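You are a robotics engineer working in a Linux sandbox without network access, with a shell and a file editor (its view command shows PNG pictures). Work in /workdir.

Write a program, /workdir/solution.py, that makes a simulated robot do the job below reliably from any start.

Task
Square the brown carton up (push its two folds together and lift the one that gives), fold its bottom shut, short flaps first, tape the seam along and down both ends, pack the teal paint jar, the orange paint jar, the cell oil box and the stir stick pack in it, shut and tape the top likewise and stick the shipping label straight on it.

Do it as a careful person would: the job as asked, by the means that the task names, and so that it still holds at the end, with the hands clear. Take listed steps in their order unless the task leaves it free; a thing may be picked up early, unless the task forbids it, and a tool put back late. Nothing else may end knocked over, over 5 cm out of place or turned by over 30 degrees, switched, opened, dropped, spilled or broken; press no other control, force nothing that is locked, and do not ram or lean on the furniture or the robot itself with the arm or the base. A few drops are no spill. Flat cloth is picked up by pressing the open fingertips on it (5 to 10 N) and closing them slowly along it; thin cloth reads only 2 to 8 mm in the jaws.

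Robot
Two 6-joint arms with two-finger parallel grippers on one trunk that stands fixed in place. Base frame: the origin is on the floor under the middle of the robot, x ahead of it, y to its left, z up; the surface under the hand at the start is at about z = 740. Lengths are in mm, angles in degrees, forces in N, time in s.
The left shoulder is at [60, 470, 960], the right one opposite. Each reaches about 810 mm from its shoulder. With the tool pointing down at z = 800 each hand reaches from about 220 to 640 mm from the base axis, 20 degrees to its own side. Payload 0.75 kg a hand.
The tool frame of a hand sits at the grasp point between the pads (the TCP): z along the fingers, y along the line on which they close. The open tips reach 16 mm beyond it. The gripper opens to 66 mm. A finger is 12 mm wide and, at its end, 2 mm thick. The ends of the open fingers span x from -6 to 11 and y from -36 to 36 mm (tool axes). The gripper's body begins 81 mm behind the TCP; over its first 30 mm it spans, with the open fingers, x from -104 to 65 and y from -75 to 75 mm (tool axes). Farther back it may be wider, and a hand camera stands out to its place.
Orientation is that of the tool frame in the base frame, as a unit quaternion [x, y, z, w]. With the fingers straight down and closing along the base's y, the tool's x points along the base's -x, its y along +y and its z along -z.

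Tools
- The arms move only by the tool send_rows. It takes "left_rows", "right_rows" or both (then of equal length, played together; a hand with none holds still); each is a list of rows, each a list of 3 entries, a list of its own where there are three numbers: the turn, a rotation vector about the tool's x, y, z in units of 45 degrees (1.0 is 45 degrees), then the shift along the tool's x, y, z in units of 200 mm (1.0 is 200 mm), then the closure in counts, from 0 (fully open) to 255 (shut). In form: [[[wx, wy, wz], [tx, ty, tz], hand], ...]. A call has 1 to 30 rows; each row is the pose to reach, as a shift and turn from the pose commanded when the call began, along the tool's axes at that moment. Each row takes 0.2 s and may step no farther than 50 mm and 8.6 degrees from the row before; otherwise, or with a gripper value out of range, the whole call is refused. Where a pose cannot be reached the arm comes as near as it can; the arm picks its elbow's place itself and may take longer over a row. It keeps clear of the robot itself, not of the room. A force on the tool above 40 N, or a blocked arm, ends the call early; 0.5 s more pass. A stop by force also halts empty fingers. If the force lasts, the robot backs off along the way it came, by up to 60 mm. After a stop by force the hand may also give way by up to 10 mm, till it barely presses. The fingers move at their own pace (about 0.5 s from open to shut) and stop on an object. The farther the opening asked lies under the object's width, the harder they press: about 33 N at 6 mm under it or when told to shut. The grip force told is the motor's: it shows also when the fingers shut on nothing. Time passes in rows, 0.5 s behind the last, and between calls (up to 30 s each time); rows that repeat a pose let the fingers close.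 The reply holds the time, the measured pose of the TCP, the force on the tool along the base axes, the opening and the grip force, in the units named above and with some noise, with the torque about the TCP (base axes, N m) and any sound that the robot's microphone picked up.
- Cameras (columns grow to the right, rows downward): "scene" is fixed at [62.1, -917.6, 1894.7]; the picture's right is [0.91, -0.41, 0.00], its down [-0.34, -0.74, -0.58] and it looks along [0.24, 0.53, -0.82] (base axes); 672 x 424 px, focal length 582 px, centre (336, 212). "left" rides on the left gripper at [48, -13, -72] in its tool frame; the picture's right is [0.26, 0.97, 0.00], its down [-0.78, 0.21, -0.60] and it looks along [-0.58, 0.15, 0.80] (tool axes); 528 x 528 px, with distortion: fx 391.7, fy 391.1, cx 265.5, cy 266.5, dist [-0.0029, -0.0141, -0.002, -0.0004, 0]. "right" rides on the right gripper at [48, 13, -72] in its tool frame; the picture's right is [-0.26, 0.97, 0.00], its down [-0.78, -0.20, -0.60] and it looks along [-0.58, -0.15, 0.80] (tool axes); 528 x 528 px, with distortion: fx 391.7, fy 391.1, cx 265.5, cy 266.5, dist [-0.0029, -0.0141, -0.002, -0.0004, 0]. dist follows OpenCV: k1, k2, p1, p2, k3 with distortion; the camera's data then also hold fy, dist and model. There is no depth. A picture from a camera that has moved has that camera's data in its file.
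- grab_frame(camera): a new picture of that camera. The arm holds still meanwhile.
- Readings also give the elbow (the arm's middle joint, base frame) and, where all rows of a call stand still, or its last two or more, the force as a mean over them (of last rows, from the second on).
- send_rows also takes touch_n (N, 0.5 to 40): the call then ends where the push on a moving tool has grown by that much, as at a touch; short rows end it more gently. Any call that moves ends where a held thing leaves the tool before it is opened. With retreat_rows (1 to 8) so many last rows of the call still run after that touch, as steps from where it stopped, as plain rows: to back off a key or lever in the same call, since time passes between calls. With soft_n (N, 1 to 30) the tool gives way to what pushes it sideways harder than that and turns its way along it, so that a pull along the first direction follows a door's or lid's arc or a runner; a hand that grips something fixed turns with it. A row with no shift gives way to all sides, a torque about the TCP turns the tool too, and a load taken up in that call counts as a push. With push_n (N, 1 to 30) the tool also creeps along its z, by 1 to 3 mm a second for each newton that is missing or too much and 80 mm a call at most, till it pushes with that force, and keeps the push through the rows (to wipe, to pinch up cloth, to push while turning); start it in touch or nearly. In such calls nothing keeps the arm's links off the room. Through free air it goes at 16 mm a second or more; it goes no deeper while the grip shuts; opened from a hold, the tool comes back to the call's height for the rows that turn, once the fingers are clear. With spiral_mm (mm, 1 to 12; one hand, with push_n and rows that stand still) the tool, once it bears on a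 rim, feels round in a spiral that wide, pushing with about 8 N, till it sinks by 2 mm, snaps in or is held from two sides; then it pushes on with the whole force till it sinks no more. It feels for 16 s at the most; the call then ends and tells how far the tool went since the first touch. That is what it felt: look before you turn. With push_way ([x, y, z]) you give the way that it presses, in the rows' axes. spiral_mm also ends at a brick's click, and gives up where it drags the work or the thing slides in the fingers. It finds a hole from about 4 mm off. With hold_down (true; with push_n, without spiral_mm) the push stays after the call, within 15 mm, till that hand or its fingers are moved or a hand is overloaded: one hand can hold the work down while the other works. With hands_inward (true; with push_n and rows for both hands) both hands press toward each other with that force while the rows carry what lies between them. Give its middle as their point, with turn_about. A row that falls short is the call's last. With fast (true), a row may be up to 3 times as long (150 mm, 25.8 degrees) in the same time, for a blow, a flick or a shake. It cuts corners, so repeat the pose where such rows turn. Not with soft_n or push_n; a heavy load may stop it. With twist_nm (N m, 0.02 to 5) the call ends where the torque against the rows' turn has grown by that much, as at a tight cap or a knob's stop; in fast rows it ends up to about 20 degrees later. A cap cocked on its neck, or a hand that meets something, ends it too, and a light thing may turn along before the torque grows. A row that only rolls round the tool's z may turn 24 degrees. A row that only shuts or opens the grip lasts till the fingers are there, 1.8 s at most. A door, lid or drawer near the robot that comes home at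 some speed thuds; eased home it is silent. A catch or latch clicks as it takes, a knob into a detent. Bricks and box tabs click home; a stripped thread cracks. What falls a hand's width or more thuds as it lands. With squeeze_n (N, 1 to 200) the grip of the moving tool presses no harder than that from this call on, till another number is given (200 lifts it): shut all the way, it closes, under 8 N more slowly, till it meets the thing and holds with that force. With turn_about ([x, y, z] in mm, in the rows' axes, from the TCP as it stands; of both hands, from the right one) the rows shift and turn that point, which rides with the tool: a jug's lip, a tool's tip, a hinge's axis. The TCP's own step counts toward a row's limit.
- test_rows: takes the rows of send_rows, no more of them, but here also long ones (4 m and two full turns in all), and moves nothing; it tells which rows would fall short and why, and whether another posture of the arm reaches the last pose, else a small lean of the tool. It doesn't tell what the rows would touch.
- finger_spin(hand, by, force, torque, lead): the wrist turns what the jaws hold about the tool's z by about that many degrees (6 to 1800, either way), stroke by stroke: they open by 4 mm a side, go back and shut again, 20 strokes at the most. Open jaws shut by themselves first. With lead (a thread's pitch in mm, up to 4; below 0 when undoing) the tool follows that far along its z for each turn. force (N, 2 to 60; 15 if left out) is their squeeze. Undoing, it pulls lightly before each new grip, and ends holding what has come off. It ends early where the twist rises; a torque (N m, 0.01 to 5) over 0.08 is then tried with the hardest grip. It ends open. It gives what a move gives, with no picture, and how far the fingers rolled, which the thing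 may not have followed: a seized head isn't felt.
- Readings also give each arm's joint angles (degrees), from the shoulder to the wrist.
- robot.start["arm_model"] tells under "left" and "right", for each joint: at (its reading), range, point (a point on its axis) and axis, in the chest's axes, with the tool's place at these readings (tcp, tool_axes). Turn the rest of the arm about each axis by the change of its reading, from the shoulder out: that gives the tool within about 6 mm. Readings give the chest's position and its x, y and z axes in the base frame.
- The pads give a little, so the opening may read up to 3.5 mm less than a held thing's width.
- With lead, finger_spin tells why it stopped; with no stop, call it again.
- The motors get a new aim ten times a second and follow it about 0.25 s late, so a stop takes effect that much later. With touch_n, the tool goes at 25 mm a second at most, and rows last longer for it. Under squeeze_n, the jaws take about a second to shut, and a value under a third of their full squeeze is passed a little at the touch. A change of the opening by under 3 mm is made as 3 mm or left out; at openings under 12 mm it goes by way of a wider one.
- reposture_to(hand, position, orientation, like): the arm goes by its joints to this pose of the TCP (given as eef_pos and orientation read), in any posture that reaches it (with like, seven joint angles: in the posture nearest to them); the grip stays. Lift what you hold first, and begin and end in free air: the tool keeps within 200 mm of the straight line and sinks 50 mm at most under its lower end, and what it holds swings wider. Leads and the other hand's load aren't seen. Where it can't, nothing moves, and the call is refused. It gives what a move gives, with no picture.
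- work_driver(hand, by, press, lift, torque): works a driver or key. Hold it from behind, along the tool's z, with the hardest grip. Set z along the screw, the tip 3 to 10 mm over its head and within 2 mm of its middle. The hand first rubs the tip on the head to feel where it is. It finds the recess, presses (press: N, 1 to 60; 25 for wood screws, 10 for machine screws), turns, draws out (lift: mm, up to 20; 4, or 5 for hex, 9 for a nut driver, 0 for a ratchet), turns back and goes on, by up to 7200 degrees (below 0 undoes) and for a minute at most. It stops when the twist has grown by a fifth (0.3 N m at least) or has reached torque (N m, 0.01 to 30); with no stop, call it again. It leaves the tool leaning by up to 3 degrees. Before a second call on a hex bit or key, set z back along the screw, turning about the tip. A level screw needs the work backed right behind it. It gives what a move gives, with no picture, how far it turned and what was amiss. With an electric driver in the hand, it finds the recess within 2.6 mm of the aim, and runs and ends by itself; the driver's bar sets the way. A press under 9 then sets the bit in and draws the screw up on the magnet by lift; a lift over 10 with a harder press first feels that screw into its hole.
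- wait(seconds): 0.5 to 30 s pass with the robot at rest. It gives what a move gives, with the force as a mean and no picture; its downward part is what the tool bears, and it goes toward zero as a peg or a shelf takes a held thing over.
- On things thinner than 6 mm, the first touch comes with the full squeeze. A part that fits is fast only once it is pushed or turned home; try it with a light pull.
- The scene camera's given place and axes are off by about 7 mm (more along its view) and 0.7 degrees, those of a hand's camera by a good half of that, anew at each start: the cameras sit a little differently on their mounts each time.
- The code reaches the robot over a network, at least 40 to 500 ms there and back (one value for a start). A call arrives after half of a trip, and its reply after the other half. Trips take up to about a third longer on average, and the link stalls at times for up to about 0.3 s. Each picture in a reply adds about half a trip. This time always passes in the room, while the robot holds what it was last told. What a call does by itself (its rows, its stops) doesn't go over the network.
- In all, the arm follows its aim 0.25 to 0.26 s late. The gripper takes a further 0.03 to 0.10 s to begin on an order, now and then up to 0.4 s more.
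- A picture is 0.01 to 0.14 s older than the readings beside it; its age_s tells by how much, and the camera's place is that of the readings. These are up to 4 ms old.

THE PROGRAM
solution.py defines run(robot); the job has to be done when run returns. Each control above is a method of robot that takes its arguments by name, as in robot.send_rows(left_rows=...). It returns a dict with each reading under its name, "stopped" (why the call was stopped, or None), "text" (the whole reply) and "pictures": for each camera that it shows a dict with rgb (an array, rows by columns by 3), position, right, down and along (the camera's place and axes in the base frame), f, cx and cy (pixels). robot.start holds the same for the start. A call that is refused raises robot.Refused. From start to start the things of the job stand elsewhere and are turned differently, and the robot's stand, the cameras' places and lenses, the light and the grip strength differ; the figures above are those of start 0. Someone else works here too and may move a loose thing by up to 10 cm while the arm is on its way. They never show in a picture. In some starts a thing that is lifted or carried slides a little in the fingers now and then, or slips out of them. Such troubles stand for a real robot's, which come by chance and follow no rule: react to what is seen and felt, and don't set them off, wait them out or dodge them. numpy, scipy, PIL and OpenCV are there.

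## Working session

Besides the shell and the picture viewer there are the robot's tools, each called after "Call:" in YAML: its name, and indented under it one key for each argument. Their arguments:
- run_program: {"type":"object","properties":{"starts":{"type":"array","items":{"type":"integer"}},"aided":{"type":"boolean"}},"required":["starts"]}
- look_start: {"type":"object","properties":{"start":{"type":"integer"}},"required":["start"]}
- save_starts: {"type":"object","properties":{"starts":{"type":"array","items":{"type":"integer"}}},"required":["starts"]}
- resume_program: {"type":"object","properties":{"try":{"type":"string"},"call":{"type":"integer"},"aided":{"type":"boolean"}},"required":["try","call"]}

Start 0 reads:
t: 0.0
left_eef_pos: [347.9, 49.4, 973.8]
left_orientation: [0.003, 1.0, 0.007, -0.006]
left_ft_force: [-1.4, 0.7, -0.5]
left_ft_torque: [0.02, 0.0, -0.04]
left_finger_gap: 65.9
left_finger_force: 0.1
left_joint angles: [55.5, 33.1, 0.0, 58.0, 0.2, 90.1, 55.2]
left_elbow: [181.0, 294.0, 1178.9]
right_eef_pos: [367.5, -335.5, 1006.8]
right_orientation: [-0.001, 1.0, -0.002, -0.008]
right_ft_force: [0.4, -0.8, 0.6]
right_ft_torque: [-0.01, 0.02, 0.01]
right_finger_gap: 65.9
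right_finger_force: 0.1
right_joint angles: [23.5, -2.9, 0.0, 103.7, 0.1, 80.1, 23.3]
right_elbow: [101.0, -452.0, 1263.1]
chest position: [-0.1, 0.0, 959.9]
chest axes: [[1.0, 0.0, 0.0], [0.0, 1.0, 0.0], [0.0, 0.0, 1.0]]
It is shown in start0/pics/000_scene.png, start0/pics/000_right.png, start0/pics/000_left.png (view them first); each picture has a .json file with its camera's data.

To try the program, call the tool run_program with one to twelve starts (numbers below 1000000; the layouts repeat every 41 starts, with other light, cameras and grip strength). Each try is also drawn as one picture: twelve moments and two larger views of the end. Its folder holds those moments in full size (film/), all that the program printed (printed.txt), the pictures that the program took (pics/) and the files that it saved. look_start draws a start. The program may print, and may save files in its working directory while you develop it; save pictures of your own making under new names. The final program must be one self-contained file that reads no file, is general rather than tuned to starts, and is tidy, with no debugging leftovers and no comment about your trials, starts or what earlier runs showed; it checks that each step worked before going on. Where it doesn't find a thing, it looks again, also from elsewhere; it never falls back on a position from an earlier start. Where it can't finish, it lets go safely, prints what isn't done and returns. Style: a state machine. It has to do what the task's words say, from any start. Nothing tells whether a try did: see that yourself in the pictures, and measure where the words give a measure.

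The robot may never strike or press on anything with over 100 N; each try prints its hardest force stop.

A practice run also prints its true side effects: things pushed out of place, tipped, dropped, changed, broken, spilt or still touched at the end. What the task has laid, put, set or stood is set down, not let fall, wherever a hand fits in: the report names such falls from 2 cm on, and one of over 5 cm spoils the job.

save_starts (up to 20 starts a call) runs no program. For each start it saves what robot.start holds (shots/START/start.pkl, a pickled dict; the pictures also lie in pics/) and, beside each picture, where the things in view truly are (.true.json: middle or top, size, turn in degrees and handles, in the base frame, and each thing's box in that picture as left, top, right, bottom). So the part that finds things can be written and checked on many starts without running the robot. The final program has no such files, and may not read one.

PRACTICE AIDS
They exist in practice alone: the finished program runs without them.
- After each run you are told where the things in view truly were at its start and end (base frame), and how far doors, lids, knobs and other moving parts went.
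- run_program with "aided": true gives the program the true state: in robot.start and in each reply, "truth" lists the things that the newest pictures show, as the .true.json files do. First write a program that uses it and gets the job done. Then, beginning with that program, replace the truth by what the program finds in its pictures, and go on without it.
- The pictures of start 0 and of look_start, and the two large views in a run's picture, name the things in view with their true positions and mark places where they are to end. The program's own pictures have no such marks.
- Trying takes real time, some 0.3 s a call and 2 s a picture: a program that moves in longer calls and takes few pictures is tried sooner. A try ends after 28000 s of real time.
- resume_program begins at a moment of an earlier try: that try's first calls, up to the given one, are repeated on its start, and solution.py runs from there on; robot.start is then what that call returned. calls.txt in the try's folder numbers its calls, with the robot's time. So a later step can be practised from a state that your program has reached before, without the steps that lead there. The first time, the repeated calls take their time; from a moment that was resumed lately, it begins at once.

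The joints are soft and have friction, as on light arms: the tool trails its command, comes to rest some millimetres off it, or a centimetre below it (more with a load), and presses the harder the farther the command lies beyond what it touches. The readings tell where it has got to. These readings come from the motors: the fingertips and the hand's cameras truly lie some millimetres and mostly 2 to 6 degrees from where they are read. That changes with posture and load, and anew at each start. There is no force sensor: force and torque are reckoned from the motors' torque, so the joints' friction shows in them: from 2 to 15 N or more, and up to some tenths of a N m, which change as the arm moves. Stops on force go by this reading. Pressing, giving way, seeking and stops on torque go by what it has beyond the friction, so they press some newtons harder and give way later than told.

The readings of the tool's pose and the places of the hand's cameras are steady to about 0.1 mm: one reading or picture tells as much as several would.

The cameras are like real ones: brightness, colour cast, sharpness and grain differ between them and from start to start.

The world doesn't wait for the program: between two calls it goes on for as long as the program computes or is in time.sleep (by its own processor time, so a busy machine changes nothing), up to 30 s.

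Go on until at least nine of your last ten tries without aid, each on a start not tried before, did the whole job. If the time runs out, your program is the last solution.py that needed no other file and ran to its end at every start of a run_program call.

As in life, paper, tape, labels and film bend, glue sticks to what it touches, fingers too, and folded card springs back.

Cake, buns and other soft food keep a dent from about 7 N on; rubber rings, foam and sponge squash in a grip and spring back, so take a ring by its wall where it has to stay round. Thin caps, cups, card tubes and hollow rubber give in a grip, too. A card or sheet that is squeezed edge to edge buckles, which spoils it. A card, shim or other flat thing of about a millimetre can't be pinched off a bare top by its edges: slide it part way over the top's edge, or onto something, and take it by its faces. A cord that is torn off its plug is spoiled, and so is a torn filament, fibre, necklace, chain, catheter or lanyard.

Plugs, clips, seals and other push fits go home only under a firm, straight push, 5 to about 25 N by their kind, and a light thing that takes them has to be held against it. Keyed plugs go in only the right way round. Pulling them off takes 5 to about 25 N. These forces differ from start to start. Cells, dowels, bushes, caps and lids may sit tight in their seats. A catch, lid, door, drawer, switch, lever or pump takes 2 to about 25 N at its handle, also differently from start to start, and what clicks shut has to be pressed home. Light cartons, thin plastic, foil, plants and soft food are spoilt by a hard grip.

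```bash
cd /workdir; ls -laR . | head -50; cat start0/pics/*.json; nproc; free -g; python3 -c "import cv2, scipy, numpy; print(cv2.__version__, scipy.__version__, numpy.__version__)"; pip list 2>/dev/null
```

```text
.:
total 16
drwxr-xr-x  4 agent agent 4096 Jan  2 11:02 .
drwxr-xr-x 22 root  root  4096 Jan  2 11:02 ..
drwxr-xr-x  2 agent agent 4096 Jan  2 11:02 pics
drwxr-xr-x  3 agent agent 4096 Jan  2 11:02 start0

./pics:
total 8
drwxr-xr-x 2 agent agent 4096 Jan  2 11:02 .
drwxr-xr-x 4 agent agent 4096 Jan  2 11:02 ..

./start0:
total 12
drwxr-xr-x 3 agent agent 4096 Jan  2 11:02 .
drwxr-xr-x 4 agent agent 4096 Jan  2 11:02 ..
drwxr-xr-x 2 agent agent 4096 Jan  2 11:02 pics

./start0/pics:
total 1144
drwxr-xr-x 2 agent agent   4096 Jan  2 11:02 .
drwxr-xr-x 3 agent agent   4096 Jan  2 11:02 ..
-rw-r--r-- 1 agent agent    274 Jan  1  1970 000_left.json
-rw-r--r-- 1 agent agent 352184 Jan  1  1970 000_left.png
-rw-r--r-- 1 agent agent    277 Jan  1  1970 000_right.json
-rw-r--r-- 1 agent agent 335844 Jan  1  1970 000_right.png
-rw-r--r-- 1 agent agent    194 Jan  1  1970 000_scene.json
-rw-r--r-- 1 agent agent 460404 Jan  1  1970 000_scene.png
{"position": [301.0, 35.9, 1046.3], "right": [-0.2513, 0.9678, 0.0186], "down": [0.7845, 0.1923, 0.5896], "along": [0.567, 0.1628, -0.8075], "f": 391.7, "cx": 265.5, "cy": 266.5, "fy": 391.1, "dist": [-0.0029, -0.0141, -0.002, -0.0004, 0], "model": "radial", "age_s": 0.126}{"position": [321.5, -324.0, 1079.9], "right": [0.253, 0.9674, -0.007], "down": [0.7855, -0.2012, 0.5853], "along": [0.5649, -0.1535, -0.8107], "f": 391.7, "cx": 265.5, "cy": 266.5, "fy": 391.1, "dist": [-0.0029, -0.0141, -0.002, -0.0004, 0], "model": "radial", "age_s": 0.127}{"position": [62.1, -917.6, 1894.7], "right": [0.91, -0.4147, 0.0], "down": [-0.3381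, -0.7418, -0.5792], "along": [0.2402, 0.5271, -0.8152], "f": 582.5, "cx": 336.0, "cy": 212.0, "age_s": 0.127}2
               total        used        free      shared  buff/cache   available
Mem:               3           0           3           0           0           3
Swap:              0           0           0
4.12.0 1.16.1 2.3.5
```

View /workdir/start0/pics/000_scene.png

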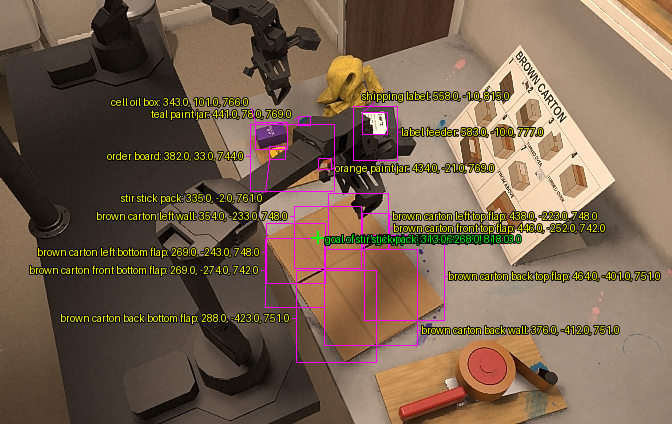

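View /workdir/start0/pics/000_right.png

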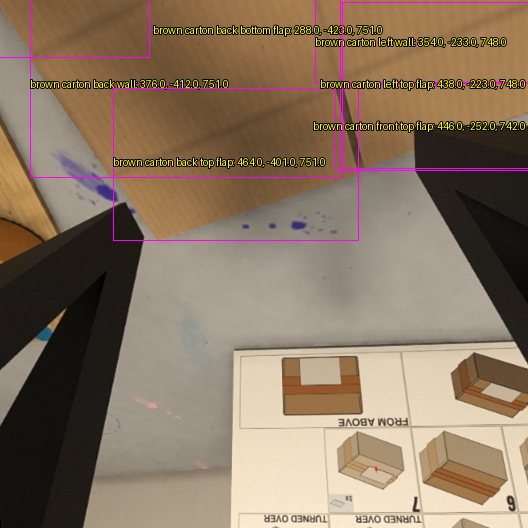

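View /workdir/start0/pics/000_left.png

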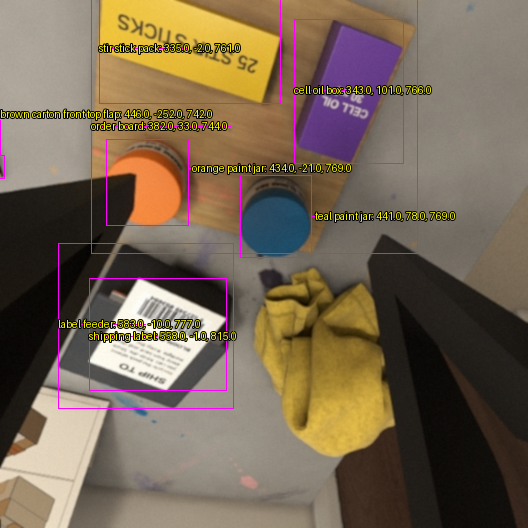

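Call:
save_starts:
  starts: [0,1,2,3,4,5,6,7,8,9,10,11,12,13,14,15,16,17,18,19]

```text
shots/0: start.pkl, pics/000_scene.true.json, pics/000_right.true.json, pics/000_left.true.json
shots/1: start.pkl, pics/000_scene.true.json, pics/000_right.true.json, pics/000_left.true.json
shots/2: start.pkl, pics/000_scene.true.json, pics/000_right.true.json, pics/000_left.true.json
shots/3: start.pkl, pics/000_scene.true.json, pics/000_right.true.json, pics/000_left.true.json
shots/4: start.pkl, pics/000_scene.true.json, pics/000_right.true.json, pics/000_left.true.json
shots/5: start.pkl, pics/000_scene.true.json, pics/000_right.true.json, pics/000_left.true.json
shots/6: start.pkl, pics/000_scene.true.json, pics/000_right.true.json, pics/000_left.true.json
shots/7: start.pkl, pics/000_scene.true.json, pics/000_right.true.json, pics/000_left.true.json
shots/8: start.pkl, pics/000_scene.true.json, pics/000_right.true.json, pics/000_left.true.json
shots/9: start.pkl, pics/000_scene.true.json, pics/000_right.true.json, pics/000_left.true.json
shots/10: start.pkl, pics/000_scene.true.json, pics/000_right.true.json, pics/000_left.true.json
shots/11: start.pkl, pics/000_scene.true.json, pics/000_right.true.json, pics/000_left.true.json
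shots/12: start.pkl, pics/000_scene.true.json, pics/000_right.true.json, pics/000_left.true.json
shots/13: start.pkl, pics/000_scene.true.json, pics/000_right.true.json, pics/000_left.true.json
shots/14: start.pkl, pics/000_scene.true.json, pics/000_right.true.json, pics/000_left.true.json
shots/15: start.pkl, pics/000_scene.true.json, pics/000_right.true.json, pics/000_left.true.json
shots/16: start.pkl, pics/000_scene.true.json, pics/000_right.true.json, pics/000_left.true.json
shots/17: start.pkl, pics/000_scene.true.json, pics/000_right.true.json, pics/000_left.true.json
shots/18: start.pkl, pics/000_scene.true.json, pics/000_right.true.json, pics/000_left.true.json
shots/19: start.pkl, pics/000_scene.true.json, pics/000_right.true.json, pics/000_left.true.json
```

Call:
look_start:
  start: 1

```text
t: 0.0
left_eef_pos: [278.4, 76.0, 1078.9]
left_orientation: [0.003, 1.0, 0.007, -0.004]
left_ft_force: [-0.5, 0.4, -0.1]
left_ft_torque: [0.01, -0.01, -0.02]
left_finger_gap: 65.9
left_finger_force: 0.0
left_joint angles: [61.0, 20.1, 0.0, 58.8, 0.0, 102.0, 60.7]
left_elbow: [137.1, 331.0, 1220.9]
right_eef_pos: [348.8, -228.5, 1048.6]
right_orientation: [-0.002, 1.0, -0.004, -0.007]
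right_ft_force: [0.8, 0.2, -0.5]
right_ft_torque: [-0.04, 0.02, -0.01]
right_finger_gap: 65.9
right_finger_force: 0.1
right_joint angles: [39.8, 4.0, 0.0, 87.3, 0.1, 89.7, 39.6]
right_elbow: [122.0, -419.0, 1255.0]
chest position: [-0.1, 0.0, 959.9]
chest axes: [[1.0, 0.0, 0.0], [0.0, 1.0, 0.0], [0.0, 0.0, 1.0]]
pictures: runs/002_start1/pics/000_scene.png, runs/002_start1/pics/000_right.png, runs/002_start1/pics/000_left.png
```

```bash
cd /workdir; cat shots/0/pics/000_scene.true.json | python3 -c "
import json,sys
d=json.load(sys.stdin)
print(type(d))
for x in (d if isinstance(d,list) else d.items()): print(x)
"; python3 -c "
import pickle
d=pickle.load(open('shots/0/start.pkl','rb'))
for k,v in d.items():
    if k!='pictures': print(k,':',v)
for k,v in d['pictures'].items(): print(k, {a:(b if a!='rgb' else b.shape) for a,b in v.items()})
"
```

```text
<class 'dict'>
('time_s', 0.0)
('things', [{'name': 'teal paint jar', 'centre': [441.0, 78.0, 769.0], 'size': [54.0, 54.0, 42.0], 'yaw': -94.0, 'tilt': 0, 'foot_top_z': [748.0, 790.0], 'box': [298, 116, 310, 125]}, {'name': 'brown carton inside', 'top': [313.0, -268.0, 818.0], 'size': [198.0, 138.0], 'yaw': -83.0}, {'name': 'orange paint jar', 'centre': [434.0, -21.0, 769.0], 'size': [54.0, 54.0, 42.0], 'yaw': -94.0, 'tilt': 0, 'foot_top_z': [748.0, 790.0], 'box': [318, 158, 331, 169]}, {'name': 'cell oil box', 'centre': [343.0, 101.0, 766.0], 'size': [40.0, 75.0, 36.0], 'yaw': -94.0, 'tilt': 0, 'foot_top_z': [748.0, 784.0], 'box': [255, 122, 287, 149]}, {'name': 'stir stick pack', 'centre': [335.0, -2.0, 761.0], 'size': [105.0, 40.0, 26.0], 'yaw': -94.0, 'tilt': 0, 'foot_top_z': [748.0, 774.0], 'box': [269, 146, 285, 159]}, {'name': 'shipping label', 'centre': [558.0, -1.0, 815.0], 'size': [76.0, 114.0, 0.0], 'yaw':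 -111.0, 'tilt': 0, 'foot_top_z': [814.0, 816.0], 'box': [362, 112, 387, 134]}, {'name': 'order board', 'centre': [382.0, 33.0, 744.0], 'size': [200.0, 190.0, 8.0], 'yaw': -94.0, 'tilt': 0, 'foot_top_z': [740.0, 748.0], 'box': [250, 124, 334, 191]}, {'name': 'brown carton back wall', 'centre': [376.0, -412.0, 751.0], 'moves': 'turns', 'axis': [-0.99, -0.12, 0.0], 'pivot': [389.0, -516.0, 749.0], 'now': 178.0, 'shut_open': [90.0, 0.0], 'box': [324, 249, 417, 345]}, {'name': 'brown carton left wall', 'centre': [354.0, -233.0, 748.0], 'moves': 'turns', 'axis': [-0.99, -0.12, 0.0], 'pivot': [363.0, -308.0, 749.0], 'now': 2.0, 'shut_open': [90.0, 0.0], 'box': [294, 206, 361, 268]}, {'name': 'brown carton back top flap', 'centre': [464.0, -401.0, 751.0], 'handles': [[494.0, -397.0, 751.0]], 'moves': 'turns', 'axis': [-0.12, 0.99, 0.0], 'pivot': [426.0, -406.0, 751.0], 'now': 0.0, 'shut_open': [90.0, 0.0], 'box': [364, 235, 444, 320]}, {'name': 'brown carton back bottom flap', 'centre': [288.0, -423.0, 751.0], 'handles': [[262.0, -460.0, 751.0]], 'moves': 'turns', 'axis': [0.12, -0.99, 0.0], 'pivot': [326.0, -418.0, 751.0], 'now': 0.0, 'shut_open': [90.0, 0.0], 'box': [296, 270, 376, 362]}, {'name': 'brown carton front top flap', 'centre': [446.0, -252.0, 742.0], 'handles': [[475.0, -248.0, 742.0]], 'moves': 'turns', 'axis': [0.12, -0.99, 0.0], 'pivot': [408.0, -257.0, 742.0], 'now': 0.0, 'shut_open': [90.0, 0.0], 'box': [362, 213, 389, 249]}, {'name': 'brown carton front bottom flap', 'centre': [269.0, -274.0, 742.0], 'handles': [[236.0, -244.0, 742.0]], 'moves': 'turns', 'axis': [-0.12, 0.99, 0.0], 'pivot': [307.0, -269.0, 742.0], 'now': 0.0, 'shut_open': [90.0, 0.0], 'box': [265, 238, 324, 307]}, {'name': 'brown carton left top flap', 'centre': [438.0, -223.0, 748.0], 'handles':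 [[468.0, -219.0, 748.0]], 'moves': 'turns', 'axis': [-0.12, 0.99, -0.03], 'pivot': [400.0, -227.0, 748.0], 'now': 0.0, 'shut_open': [90.0, 0.0], 'box': [328, 193, 388, 249]}, {'name': 'brown carton left bottom flap', 'centre': [269.0, -243.0, 748.0], 'handles': [[243.0, -271.0, 749.0]], 'moves': 'turns', 'axis': [0.12, -0.99, 0.03], 'pivot': [307.0, -239.0, 748.0], 'now': 0.0, 'shut_open': [90.0, 0.0], 'box': [266, 223, 325, 283]}, {'name': 'label feeder', 'centre': [583.0, -10.0, 777.0], 'size': [120.0, 118.0, 75.0], 'yaw': -111.0, 'tilt': 0, 'foot_top_z': [740.0, 815.0], 'box': [353, 106, 397, 160]}])
stopped : None
text : t: 0.0
left_eef_pos: [347.9, 49.4, 973.8]
left_orientation: [0.003, 1.0, 0.007, -0.006]
left_ft_force: [-1.4, 0.7, -0.5]
left_ft_torque: [0.02, 0.0, -0.04]
left_finger_gap: 65.9
left_finger_force: 0.1
left_joint angles: [55.5, 33.1, 0.0, 58.0, 0.2, 90.1, 55.2]
left_elbow: [181.0, 294.0, 1178.9]
right_eef_pos: [367.5, -335.5, 1006.8]
right_orientation: [-0.001, 1.0, -0.002, -0.008]
right_ft_force: [0.4, -0.8, 0.6]
right_ft_torque: [-0.01, 0.02, 0.01]
right_finger_gap: 65.9
right_finger_force: 0.1
right_joint angles: [23.5, -2.9, 0.0, 103.7, 0.1, 80.1, 23.3]
right_elbow: [101.0, -452.0, 1263.1]
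chest position: [-0.1, 0.0, 959.9]
chest axes: [[1.0, 0.0, 0.0], [0.0, 1.0, 0.0], [0.0, 0.0, 1.0]]
t : 0.0
left_eef_pos : [347.9, 49.4, 973.8]
left_orientation : [0.003, 1.0, 0.007, -0.006]
left_ft_force : [-1.4, 0.7, -0.5]
left_ft_torque : [0.02, 0.0, -0.04]
left_finger_gap : 65.9
left_finger_force : 0.1
left_joint angles : [55.5, 33.1, 0.0, 58.0, 0.2, 90.1, 55.2]
left_elbow : [181.0, 294.0, 1178.9]
right_eef_pos : [367.5, -335.5, 1006.8]
right_orientation : [-0.001, 1.0, -0.002, -0.008]
right_ft_force : [0.4, -0.8, 0.6]
right_ft_torque : [-0.01, 0.02, 0.01]
right_finger_gap : 65.9
right_finger_force : 0.1
right_joint angles : [23.5, -2.9, 0.0, 103.7, 0.1, 80.1, 23.3]
right_elbow : [101.0, -452.0, 1263.1]
chest position : [-0.1, 0.0, 959.9]
chest axes : [[1.0, 0.0, 0.0], [0.0, 1.0, 0.0], [0.0, 0.0, 1.0]]
arm_model : {'left': {'at': [55.55, 33.05, 0.0, 57.97, 0.15, 90.11, 55.2], 'range': [[-175.0, 175.0], [-104.0, 70.0], [0.0, 0.0], [2.0, 178.0], [-175.0, 175.0], [-105.0, 126.0], [-175.0, 175.0]], 'point': [[60.0, 470.0, -48.1], [60.0, 470.0, 0.0], [60.0, 470.0, 0.0], [180.8, 293.9, 219.0], [293.9, 129.0, 215.4], [350.5, 46.6, 213.7], [349.1, 48.1, 108.9]], 'axis': [[0.0, 0.0, -1.0], [0.8246, 0.5657, 0.0], [0.0, 0.0, 0.0], [0.8246, 0.5657, 0.0], [-0.5657, 0.8245, 0.0178], [0.8246, 0.5658, -0.0026], [0.0133, -0.0147, 0.9998]], 'slides': [False, False, False, False, False, False, False], 'tcp': [347.9, 49.5, 13.9], 'tool_axes': [[-0.9999, 0.0051, 0.0126], [0.0053, 0.9999, 0.0146], [-0.0125, 0.0147, -0.9998]]}, 'right': {'at': [23.53, -2.92, 0.0, 103.71, 0.14, 80.14, 23.31], 'range': [[-175.0, 175.0], [-104.0, 70.0], [0.0, 0.0], [2.0, 178.0], [-175.0, 175.0], [-105.0, 126.0], [-175.0, 175.0]], 'point': [[60.0, -470.0, -48.0], [60.0, -470.0, 0.0], [60.0, -470.0, 0.0], [100.5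, -452.4, 302.6], [280.6, -373.9, 265.2], [370.7, -334.7, 246.5], [369.1, -335.2, 141.8]], 'axis': [[0.0, 0.0, 1.0], [-0.3992, 0.9169, 0.0], [0.0, 0.0, 0.0], [-0.3992, 0.9169, 0.0], [0.9007, 0.3921, -0.1871], [-0.3988, 0.9171, 0.0024], [-0.0157, -0.0042, -0.9999]], 'slides': [False, False, False, False, False, False, False], 'tcp': [367.6, -335.6, 46.8], 'tool_axes': [[-0.9999, -0.0025, 0.0149], [-0.0025, 1.0, -0.0042], [-0.0149, -0.0042, -0.9999]]}}
scene {'position': array([  62.1, -917.6, 1894.7]), 'right': array([ 0.91  , -0.4147,  0.    ]), 'down': array([-0.3381, -0.7418, -0.5792]), 'along': array([ 0.2402,  0.5271, -0.8152]), 'f': 582.5, 'cx': 336.0, 'cy': 212.0, 'age_s': 0.127, 'rgb': (424, 672, 3)}
right {'position': array([ 321.5, -324. , 1079.9]), 'right': array([ 0.253 ,  0.9674, -0.007 ]), 'down': array([ 0.7855, -0.2012,  0.5853]), 'along': array([ 0.5649, -0.1535, -0.8107]), 'f': 391.7, 'cx': 265.5, 'cy': 266.5, 'fy': 391.1, 'dist': array([-0.0029, -0.0141, -0.002 , -0.0004,  0.    ]), 'model': 'radial', 'age_s': 0.127, 'rgb': (528, 528, 3)}
left {'position': array([ 301. ,   35.9, 1046.3]), 'right': array([-0.2513,  0.9678,  0.0186]), 'down': array([0.7845, 0.1923, 0.5896]), 'along': array([ 0.567 ,  0.1628, -0.8075]), 'f': 391.7, 'cx': 265.5, 'cy': 266.5, 'fy': 391.1, 'dist': array([-0.0029, -0.0141, -0.002 , -0.0004,  0.    ]), 'model': 'radial', 'age_s': 0.126, 'rgb': (528, 528, 3)}
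```

View /workdir/runs/002_start1/pics/000_scene.png

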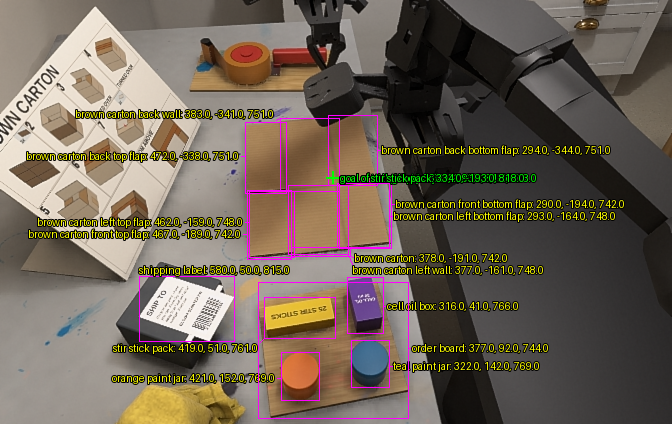

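Call:
save_starts:
  starts: [20,21,22,23,24,25,26,27,28,29,30,31,32,33,34,35,36,37,38,39]

```text
shots/20: start.pkl, pics/000_scene.true.json, pics/000_right.true.json, pics/000_left.true.json
shots/21: start.pkl, pics/000_scene.true.json, pics/000_right.true.json, pics/000_left.true.json
shots/22: start.pkl, pics/000_scene.true.json, pics/000_right.true.json, pics/000_left.true.json
shots/23: start.pkl, pics/000_scene.true.json, pics/000_right.true.json, pics/000_left.true.json
shots/24: start.pkl, pics/000_scene.true.json, pics/000_right.true.json, pics/000_left.true.json
shots/25: start.pkl, pics/000_scene.true.json, pics/000_right.true.json, pics/000_left.true.json
shots/26: start.pkl, pics/000_scene.true.json, pics/000_right.true.json, pics/000_left.true.json
shots/27: start.pkl, pics/000_scene.true.json, pics/000_right.true.json, pics/000_left.true.json
shots/28: start.pkl, pics/000_scene.true.json, pics/000_right.true.json, pics/000_left.true.json
shots/29: start.pkl, pics/000_scene.true.json, pics/000_right.true.json, pics/000_left.true.json
shots/30: start.pkl, pics/000_scene.true.json, pics/000_right.true.json, pics/000_left.true.json
shots/31: start.pkl, pics/000_scene.true.json, pics/000_right.true.json, pics/000_left.true.json
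shots/32: start.pkl, pics/000_scene.true.json, pics/000_right.true.json, pics/000_left.true.json
shots/33: start.pkl, pics/000_scene.true.json, pics/000_right.true.json, pics/000_left.true.json
shots/34: start.pkl, pics/000_scene.true.json, pics/000_right.true.json, pics/000_left.true.json
shots/35: start.pkl, pics/000_scene.true.json, pics/000_right.true.json, pics/000_left.true.json
shots/36: start.pkl, pics/000_scene.true.json, pics/000_right.true.json, pics/000_left.true.json
shots/37: start.pkl, pics/000_scene.true.json, pics/000_right.true.json, pics/000_left.true.json
shots/38: start.pkl, pics/000_scene.true.json, pics/000_right.true.json, pics/000_left.true.json
shots/39: start.pkl, pics/000_scene.true.json, pics/000_right.true.json, pics/000_left.true.json
```

```bash
cd /workdir; mkdir -p dev; cat > dev/mont.py <<'E'
import sys, pickle, numpy as np, cv2
def mont(ims, cols, scale=1.0):
    ims=[cv2.resize(i,None,fx=scale,fy=scale,interpolation=cv2.INTER_AREA if scale<1 else cv2.INTER_CUBIC) for i in ims]
    h=max(i.shape[0] for i in ims); w=max(i.shape[1] for i in ims)
    rows=(len(ims)+cols-1)//cols
    M=np.zeros((rows*h,cols*w,3),np.uint8)
    for k,i in enumerate(ims):
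        M[k//cols*h:k//cols*h+i.shape[0],k%cols*w:k%cols*w+i.shape[1]]=i
    return M
if __name__=='__main__':
    for g in range(0,20,9):
        ims=[]
        for s in range(g,min(g+9,20)):
            d=pickle.load(open(f'shots/{s}/start.pkl','rb'))
            im=d['pictures']['scene']['rgb'][:,:,::-1].copy()
            cv2.putText(im,str(s),(5,25),0,1,(0,255,255),2)
            ims.append(im)
        cv2.imwrite(f'dev/m{g}.png',mont(ims,3))
E
python3 dev/mont.py
```

```text
(no output)
```

View /workdir/dev/m0.png

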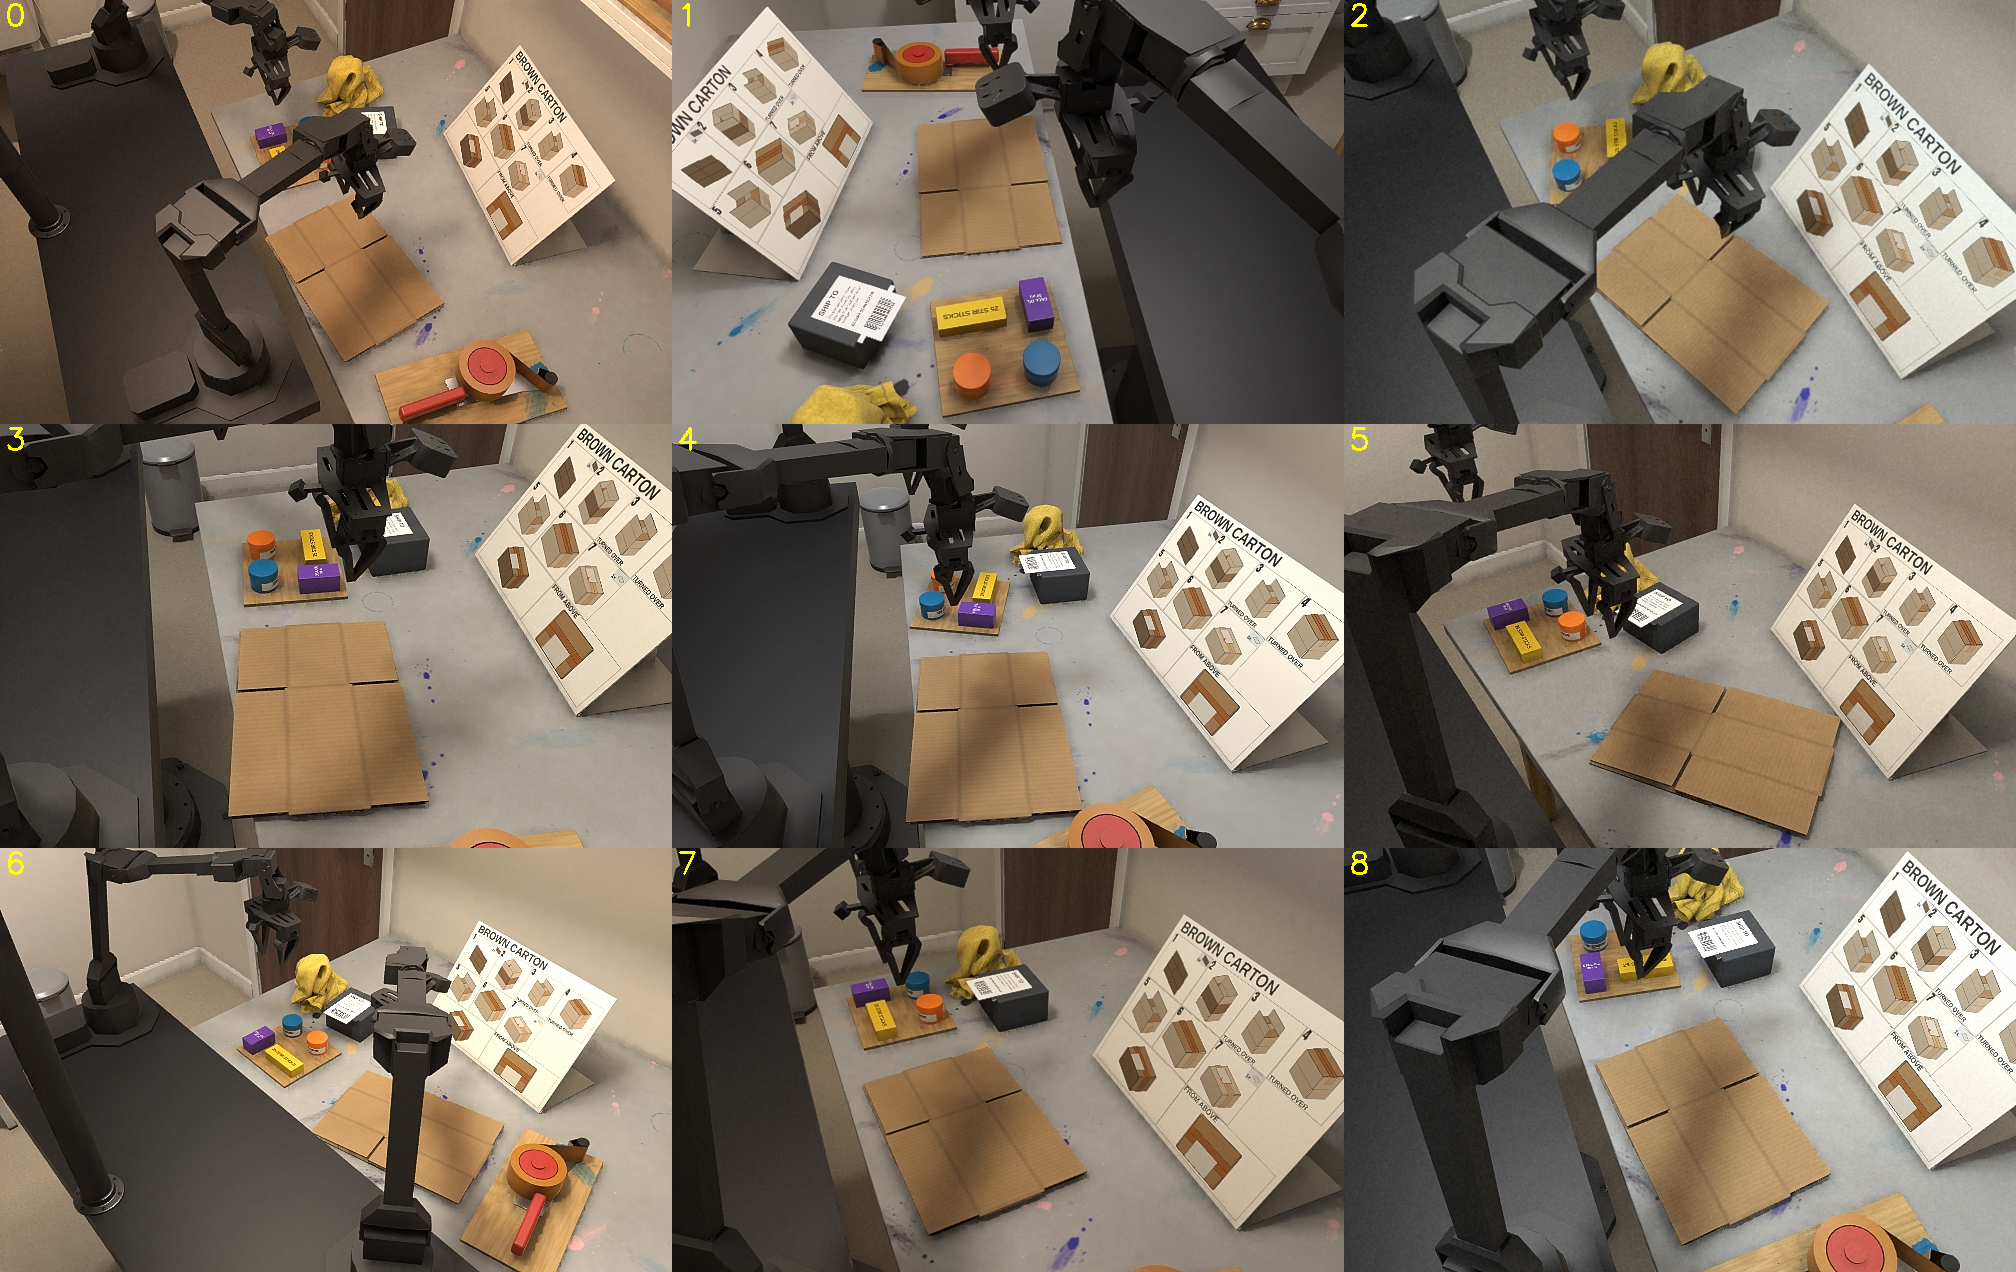

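Call:
save_starts:
  starts: [40,41,42,43,44,45,46,47,48,49,50,51,52,53,54,55,56,57,58,59]

```text
shots/40: start.pkl, pics/000_scene.true.json, pics/000_right.true.json, pics/000_left.true.json
shots/41: start.pkl, pics/000_scene.true.json, pics/000_right.true.json, pics/000_left.true.json
shots/42: start.pkl, pics/000_scene.true.json, pics/000_right.true.json, pics/000_left.true.json
shots/43: start.pkl, pics/000_scene.true.json, pics/000_right.true.json, pics/000_left.true.json
shots/44: start.pkl, pics/000_scene.true.json, pics/000_right.true.json, pics/000_left.true.json
shots/45: start.pkl, pics/000_scene.true.json, pics/000_right.true.json, pics/000_left.true.json
shots/46: start.pkl, pics/000_scene.true.json, pics/000_right.true.json, pics/000_left.true.json
shots/47: start.pkl, pics/000_scene.true.json, pics/000_right.true.json, pics/000_left.true.json
shots/48: start.pkl, pics/000_scene.true.json, pics/000_right.true.json, pics/000_left.true.json
shots/49: start.pkl, pics/000_scene.true.json, pics/000_right.true.json, pics/000_left.true.json
shots/50: start.pkl, pics/000_scene.true.json, pics/000_right.true.json, pics/000_left.true.json
shots/51: start.pkl, pics/000_scene.true.json, pics/000_right.true.json, pics/000_left.true.json
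shots/52: start.pkl, pics/000_scene.true.json, pics/000_right.true.json, pics/000_left.true.json
shots/53: start.pkl, pics/000_scene.true.json, pics/000_right.true.json, pics/000_left.true.json
shots/54: start.pkl, pics/000_scene.true.json, pics/000_right.true.json, pics/000_left.true.json
shots/55: start.pkl, pics/000_scene.true.json, pics/000_right.true.json, pics/000_left.true.json
shots/56: start.pkl, pics/000_scene.true.json, pics/000_right.true.json, pics/000_left.true.json
shots/57: start.pkl, pics/000_scene.true.json, pics/000_right.true.json, pics/000_left.true.json
shots/58: start.pkl, pics/000_scene.true.json, pics/000_right.true.json, pics/000_left.true.json
shots/59: start.pkl, pics/000_scene.true.json, pics/000_right.true.json, pics/000_left.true.json
```

```bash
cd /workdir; cat > dev/tab.py <<'E'
import json,pickle,numpy as np
names={}
for s in range(0,43):
    T={}
    for c in ('scene','left','right'):
        for t in json.load(open(f'shots/{s}/pics/000_{c}.true.json'))['things']:
            T[t['name']]=t; names.setdefault(t['name'],(s,t))
    d=pickle.load(open(f'shots/{s}/start.pkl','rb'))
    def f(n,k='centre'):
        if n not in T: return '-'
        t=T[n]; return f"{[int(x) for x in t.get(k,t.get('top'))][:2]}{int(t.get('yaw',0))}".replace(' ','')
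    print(s,'in',f('brown carton inside'),T['brown carton inside']['size'] if 'brown carton inside' in T else '','ob',f('order board'),'lab',f('shipping label'),[ (n[:8],f(n)) for n in T if 'tape' in n or 'gun' in n], T['order board']['foot_top_z'][0] if 'order board' in T else '')
for n,(s,t) in names.items():
    if s>0: print(s,t)
E
python3 dev/tab.py
```

```text
0 in [313,-268]-83 [198.0, 138.0] ob [382,33]-94 lab [558,-1]-111 [] 740.0
1 in [334,-193]-88 [198.0, 138.0] ob [377,92]5 lab [580,50]-115 [] 740.0
2 in [345,-238]-72 [198.0, 138.0] ob [370,68]67 lab [581,-27]-116 [] 740.0
3 in [377,-193]-100 [198.0, 138.0] ob - lab [611,68]-93 [] 
4 in [369,-197]-97 [198.0, 138.0] ob [408,80]71 lab [606,105]-91 [] 740.0
5 in [419,-340]-59 [198.0, 138.0] ob [385,77]-96 lab [564,-69]-80 [] 740.0
6 in [327,-159]-75 [198.0, 138.0] ob [369,174]-90 lab [546,136]-82 [] 740.0
7 in [349,-90]-87 [198.0, 138.0] ob [384,209]-91 lab [576,122]-91 [] 740.0
8 in [336,-193]-86 [198.0, 138.0] ob [374,134]-9 lab [554,53]-90 [] 740.0
9 in [356,-277]-62 [198.0, 138.0] ob [375,15]-177 lab [548,16]-82 [] 740.0
10 in [351,-89]-103 [198.0, 138.0] ob [380,166]-93 lab [546,94]-105 [] 740.0
11 in [339,-127]-94 [198.0, 138.0] ob [365,123]-90 lab [554,53]-90 [] 740.0
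12 in [304,-227]-88 [198.0, 138.0] ob - lab [544,-8]-73 [] 
13 in [436,-171]-119 [198.0, 138.0] ob [400,66]95 lab [603,102]-110 [] 740.0
14 in [356,-189]-87 [198.0, 138.0] ob [376,83]-164 lab [565,31]-103 [] 740.0
15 in [322,-125]-90 [198.0, 138.0] ob [377,132]162 lab [570,107]-75 [] 740.0
16 in [424,-161]-79 [198.0, 138.0] ob [419,113]-104 lab [603,58]-96 [] 740.0
17 in [405,-224]-112 [198.0, 138.0] ob [385,10]-79 lab [582,-40]-69 [] 740.0
18 in [423,-199]-98 [198.0, 138.0] ob [433,96]-99 lab [593,88]-91 [] 740.0
19 in [359,-246]-57 [198.0, 138.0] ob [363,76]-2 lab [569,5]-77 [] 740.0
20 in [366,-278]-92 [198.0, 138.0] ob - lab [614,-68]-59 [] 
21 in [299,-167]-71 [198.0, 138.0] ob [352,156]-106 lab [565,13]-122 [] 740.0
22 in [368,-270]-62 [198.0, 138.0] ob [373,173]-17 lab [575,5]-74 [] 740.0
23 in [355,-217]-90 [198.0, 138.0] ob [382,121]-177 lab [554,3]-90 [] 740.0
24 in [341,-335]-54 [198.0, 138.0] ob [373,63]81 lab [552,-142]-98 [] 740.0
25 in [391,-237]-110 [198.0, 138.0] ob [374,54]-83 lab [562,7]-90 [] 740.0
26 in [319,-248]-96 [198.0, 138.0] ob [369,84]-98 lab [542,1]-89 [] 740.0
27 in [315,-368]-77 [198.0, 138.0] ob - lab [553,-119]-98 [] 
28 in [417,-126]-88 [198.0, 138.0] ob - lab [621,131]-83 [] 
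29 in [378,-139]-79 [198.0, 138.0] ob [415,127]-94 lab [583,100]-108 [] 740.0
30 in [509,-190]-103 [198.0, 138.0] ob [450,63]-93 lab [614,79]-79 [] 740.0
31 in [341,-331]-96 [198.0, 138.0] ob [357,-82]-108 lab [577,-29]-92 [] 740.0
32 in [404,-121]-84 [198.0, 138.0] ob [387,114]92 lab [580,117]-97 [] 740.0
33 in [437,-316]1 [198.0, 138.0] ob [364,95]14 lab [578,-34]-101 [] 740.0
34 in [369,-310]-101 [198.0, 138.0] ob [387,-85]-87 lab [558,-95]-98 [] 740.0
35 in [329,-176]-96 [198.0, 138.0] ob - lab [534,11]-102 [] 
36 in [370,-111]-55 [198.0, 138.0] ob [366,213]-82 lab [580,149]-112 [] 740.0
37 in [355,-217]-90 [198.0, 138.0] ob - lab [554,3]-90 [] 
38 in [360,-237]-95 [198.0, 138.0] ob [423,-13]-89 lab [620,-70]-55 [] 740.0
39 in [333,-245]-74 [198.0, 138.0] ob [368,170]-161 lab [584,-3]-53 [] 740.0
40 in [306,-180]-70 [198.0, 138.0] ob [381,102]176 lab [562,58]-100 [] 740.0
41 in [313,-268]-83 [198.0, 138.0] ob [382,33]-94 lab [558,-1]-111 [] 740.0
42 in -  ob [376,92]5 lab [580,50]-115 [] 740.0
1 {'name': 'brown carton', 'centre': [378.0, -191.0, 742.0], 'size': [210.0, 101.0, 4.0], 'yaw': -88.0, 'tilt': 0, 'foot_top_z': [740.0, 743.0], 'box': [291, 247, 350, 256]}
3 {'name': 'brown carton right wall', 'centre': [388.0, -378.0, 744.0], 'moves': 'turns', 'axis': [-0.98, 0.18, 0.0], 'pivot': [402.0, -304.0, 743.0], 'now': 2.0, 'shut_open': [90.0, 0.0], 'box': [292, 385, 368, 393]}
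3 {'name': 'brown carton right top flap', 'centre': [472.0, -393.0, 744.0], 'handles': [[501.0, -399.0, 744.0]], 'moves': 'turns', 'axis': [-0.18, -0.98, 0.03], 'pivot': [434.0, -387.0, 744.0], 'now': -0.0, 'shut_open': [90.0, 0.0], 'box': [371, 378, 426, 384]}
4 {'name': 'brown carton right bottom flap', 'centre': [307.0, -371.0, 744.0], 'handles': [[281.0, -343.0, 744.0]], 'moves': 'turns', 'axis': [0.12, 0.99, -0.03], 'pivot': [345.0, -376.0, 744.0], 'now': -0.0, 'shut_open': [90.0, 0.0], 'box': [237, 396, 287, 401]}
10 {'name': 'rumpled yellow t-shirt', 'centre': [607.0, 333.0, 776.0], 'corners': [[502.0, 281.0, 745.0], [579.0, 242.0, 753.0], [710.0, 394.0, 746.0], [625.0, 430.0, 751.0]], 'top_z': 865.0, 'own_corners': [[607.0, 413.0, 742.0], [618.0, 340.0, 742.0], [515.0, 286.0, 741.0], [690.0, 388.0, 741.0]], 'lies_open': 0.19, 'neck': [594.0, 251.0, 745.0], 'box': [92, 256, 153, 328]}
```

```bash
cd /workdir; cat > dev/m2.py <<'E'
import sys; sys.path.insert(0,'dev')
from mont import *
for g in (9,25):
    ims=[]
    for s in range(g,g+16):
        d=pickle.load(open(f'shots/{s}/start.pkl','rb'))
        im=d['pictures']['scene']['rgb'][:,:,::-1].copy()
        cv2.putText(im,str(s),(5,25),0,1,(0,255,255),2)
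        ims.append(im)
    cv2.imwrite(f'dev/m{g}.png',mont(ims,4,0.74))
E
python3 dev/m2.py; python3 - <<'E'
import pickle,numpy as np
for s in range(0,41):
    d=pickle.load(open(f'/workdir/shots/{s}/start.pkl','rb'))
    p=d['pictures']['scene']
    print(s,p['position'].round(),p['f'],d['left_eef_pos'],d['right_eef_pos'],d['chest position'],d['pictures']['left']['f'])
E
```

```text
0 [  62. -918. 1895.] 582.5 [347.9, 49.4, 973.8] [367.5, -335.5, 1006.8] [-0.1, 0.0, 959.9] 391.7
1 [ 395.  486. 1489.] 523.4 [278.4, 76.0, 1078.9] [348.8, -228.5, 1048.6] [-0.1, 0.0, 959.9] 391.7
2 [ 160. -665. 1619.] 548.9 [345.7, 63.0, 981.6] [411.4, -301.7, 996.5] [0.1, 0.1, 960.0] 391.7
3 [ 281. -804. 1390.] 561.1 [339.0, 97.4, 1036.4] [443.9, -281.3, 1011.9] [-0.1, 0.1, 960.2] 391.7
4 [ 311. -843. 1405.] 499.4 [329.8, 123.5, 1020.0] [363.2, -204.9, 989.7] [-0.1, -0.2, 960.0] 391.7
5 [  45. -890. 1475.] 582.5 [284.7, 43.5, 1070.3] [363.4, -261.0, 983.7] [-0.2, 0.0, 959.9] 391.7
6 [-335. -767. 1704.] 582.5 [323.5, 142.2, 1064.2] [370.7, -189.3, 974.7] [-0.1, -0.0, 960.3] 391.7
7 [ 192. -818. 1432.] 582.5 [362.3, 206.5, 1026.9] [333.3, -114.4, 1036.0] [0.0, 0.1, 960.1] 391.7
8 [ 170. -707. 1558.] 560.7 [281.3, 60.7, 1067.7] [322.8, -142.9, 1024.0] [0.1, 0.3, 959.9] 391.7
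9 [ 206. -878. 1390.] 574.1 [287.2, 27.5, 1075.6] [422.5, -362.7, 1063.4] [-0.0, 0.0, 960.0] 391.7
10 [  51.  356. 1624.] 418.3 [405.4, 257.6, 1000.9] [322.6, -142.8, 1043.9] [0.0, 0.1, 960.1] 391.7
11 [ 135. -837. 1374.] 582.5 [337.0, 103.8, 1031.2] [322.1, -144.0, 1000.8] [-0.0, -0.0, 960.1] 391.7
12 [  54. -791. 1498.] 582.5 [285.6, 33.8, 1071.2] [370.6, -274.6, 1032.4] [0.0, 0.2, 960.2] 391.7
13 [ 435.  540. 1331.] 509.9 [338.3, 99.3, 1005.3] [378.2, -175.0, 1002.3] [0.0, 0.2, 960.0] 391.7
14 [ 415.  633. 1342.] 554.3 [282.8, 54.9, 1062.2] [372.8, -260.3, 1017.5] [0.0, -0.1, 960.0] 391.7
15 [-133.  403. 1404.] 554.0 [393.4, 134.8, 973.2] [266.5, -111.8, 1079.4] [-0.1, -0.1, 960.0] 391.7
16 [ 422. -842. 1389.] 473.2 [324.2, 139.2, 1016.1] [367.2, -196.3, 992.6] [-0.1, 0.0, 960.0] 391.7
17 [  -56. -1075.  1668.] 582.5 [283.3, 51.9, 1049.8] [358.8, -294.7, 1065.5] [-0.1, -0.3, 959.9] 391.7
18 [  84. -823. 1364.] 582.5 [337.5, 102.9, 992.4] [315.3, -159.3, 1072.3] [0.1, -0.1, 960.2] 391.7
19 [-129.  410. 1910.] 582.5 [341.9, 85.6, 1038.4] [366.3, -284.3, 1011.7] [-0.2, 0.1, 960.0] 391.7
20 [  124. -1167.  1648.] 582.5 [288.0, 10.4, 1058.5] [327.5, -318.0, 1024.1] [0.0, 0.0, 960.2] 391.7
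21 [  188. -1121.  1683.] 582.5 [338.2, 99.1, 986.7] [434.0, -233.6, 975.2] [-0.1, 0.1, 959.8] 391.7
22 [ 477.  511. 1620.] 477.8 [335.5, 107.7, 1007.7] [352.6, -223.6, 1068.1] [-0.1, -0.0, 960.0] 391.7
23 [ 190. -777. 1511.] 518.0 [342.9, 81.7, 1014.6] [356.7, -215.4, 1039.2] [-0.1, -0.1, 960.0] 391.7
24 [ 147. -899. 1407.] 575.6 [352.1, 12.4, 1003.1] [420.9, -355.5, 1009.3] [0.1, 0.0, 960.0] 391.7
25 [ 272.  936. 1550.] 582.5 [348.8, 43.6, 972.0] [356.2, -216.8, 1022.5] [-0.2, 0.2, 959.8] 391.7
26 [ 272. 1245. 1887.] 582.5 [285.0, 41.0, 1069.2] [431.8, -338.9, 996.4] [-0.0, 0.1, 960.0] 391.7
27 [ 364. -848. 1674.] 362.5 [409.4, 561.8, 971.2] [303.9, -377.7, 975.3] [0.1, 0.1, 959.7] 391.7
28 [  290. -1014.  1716.] 582.5 [269.2, 105.6, 1073.5] [390.9, -142.8, 969.9] [0.1, -0.0, 960.1] 391.7
29 [ 137.  614. 1385.] 551.3 [311.3, 166.4, 1050.1] [383.8, -160.5, 982.8] [0.1, 0.2, 960.2] 391.7
30 [ 447.  569. 1464.] 582.5 [339.9, 93.5, 1006.1] [442.8, -261.3, 984.3] [-0.1, -0.1, 960.1] 391.7
31 [ -45.  683. 1589.] 486.4 [407.9, 566.0, 936.1] [269.5, -362.9, 997.3] [0.0, -0.1, 960.0] 391.7
32 [ -80.  400. 1390.] 570.8 [386.8, 154.1, 949.3] [314.0, -162.2, 1048.2] [0.1, -0.1, 960.0] 391.7
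33 [   70. -1111.  1722.] 582.5 [350.7, 29.5, 1020.8] [377.9, -336.7, 1008.0] [-0.1, -0.1, 959.9] 391.7
34 [  398. -1018.  1466.] 509.5 [288.1, 2.2, 1052.5] [325.8, -441.5, 1011.6] [-0.1, -0.1, 960.1] 391.7
35 [ 349. -808. 1474.] 442.8 [265.3, 113.4, 1068.0] [389.9, -144.8, 974.2] [-0.1, -0.0, 959.8] 391.7
36 [ 287. -787. 1431.] 582.5 [363.2, 205.3, 974.8] [339.7, -92.1, 1003.9] [0.2, -0.0, 959.9] 391.7
37 [ 183. -792. 1492.] 471.1 [334.9, 111.3, 1038.4] [398.2, -208.0, 972.8] [-0.1, 0.1, 960.1] 391.7
38 [ 152. -932. 1332.] 556.4 [350.3, 36.3, 1012.3] [419.9, -338.6, 1036.7] [-0.2, -0.1, 960.0] 391.7
39 [ 236. -864. 1495.] 510.9 [344.1, 74.9, 1012.7] [379.6, -224.9, 999.4] [-0.1, -0.0, 959.8] 391.7
40 [  48. -746. 1350.] 578.8 [344.5, 70.1, 1015.2] [405.6, -283.9, 1038.1] [-0.0, 0.1, 960.1] 391.7
```

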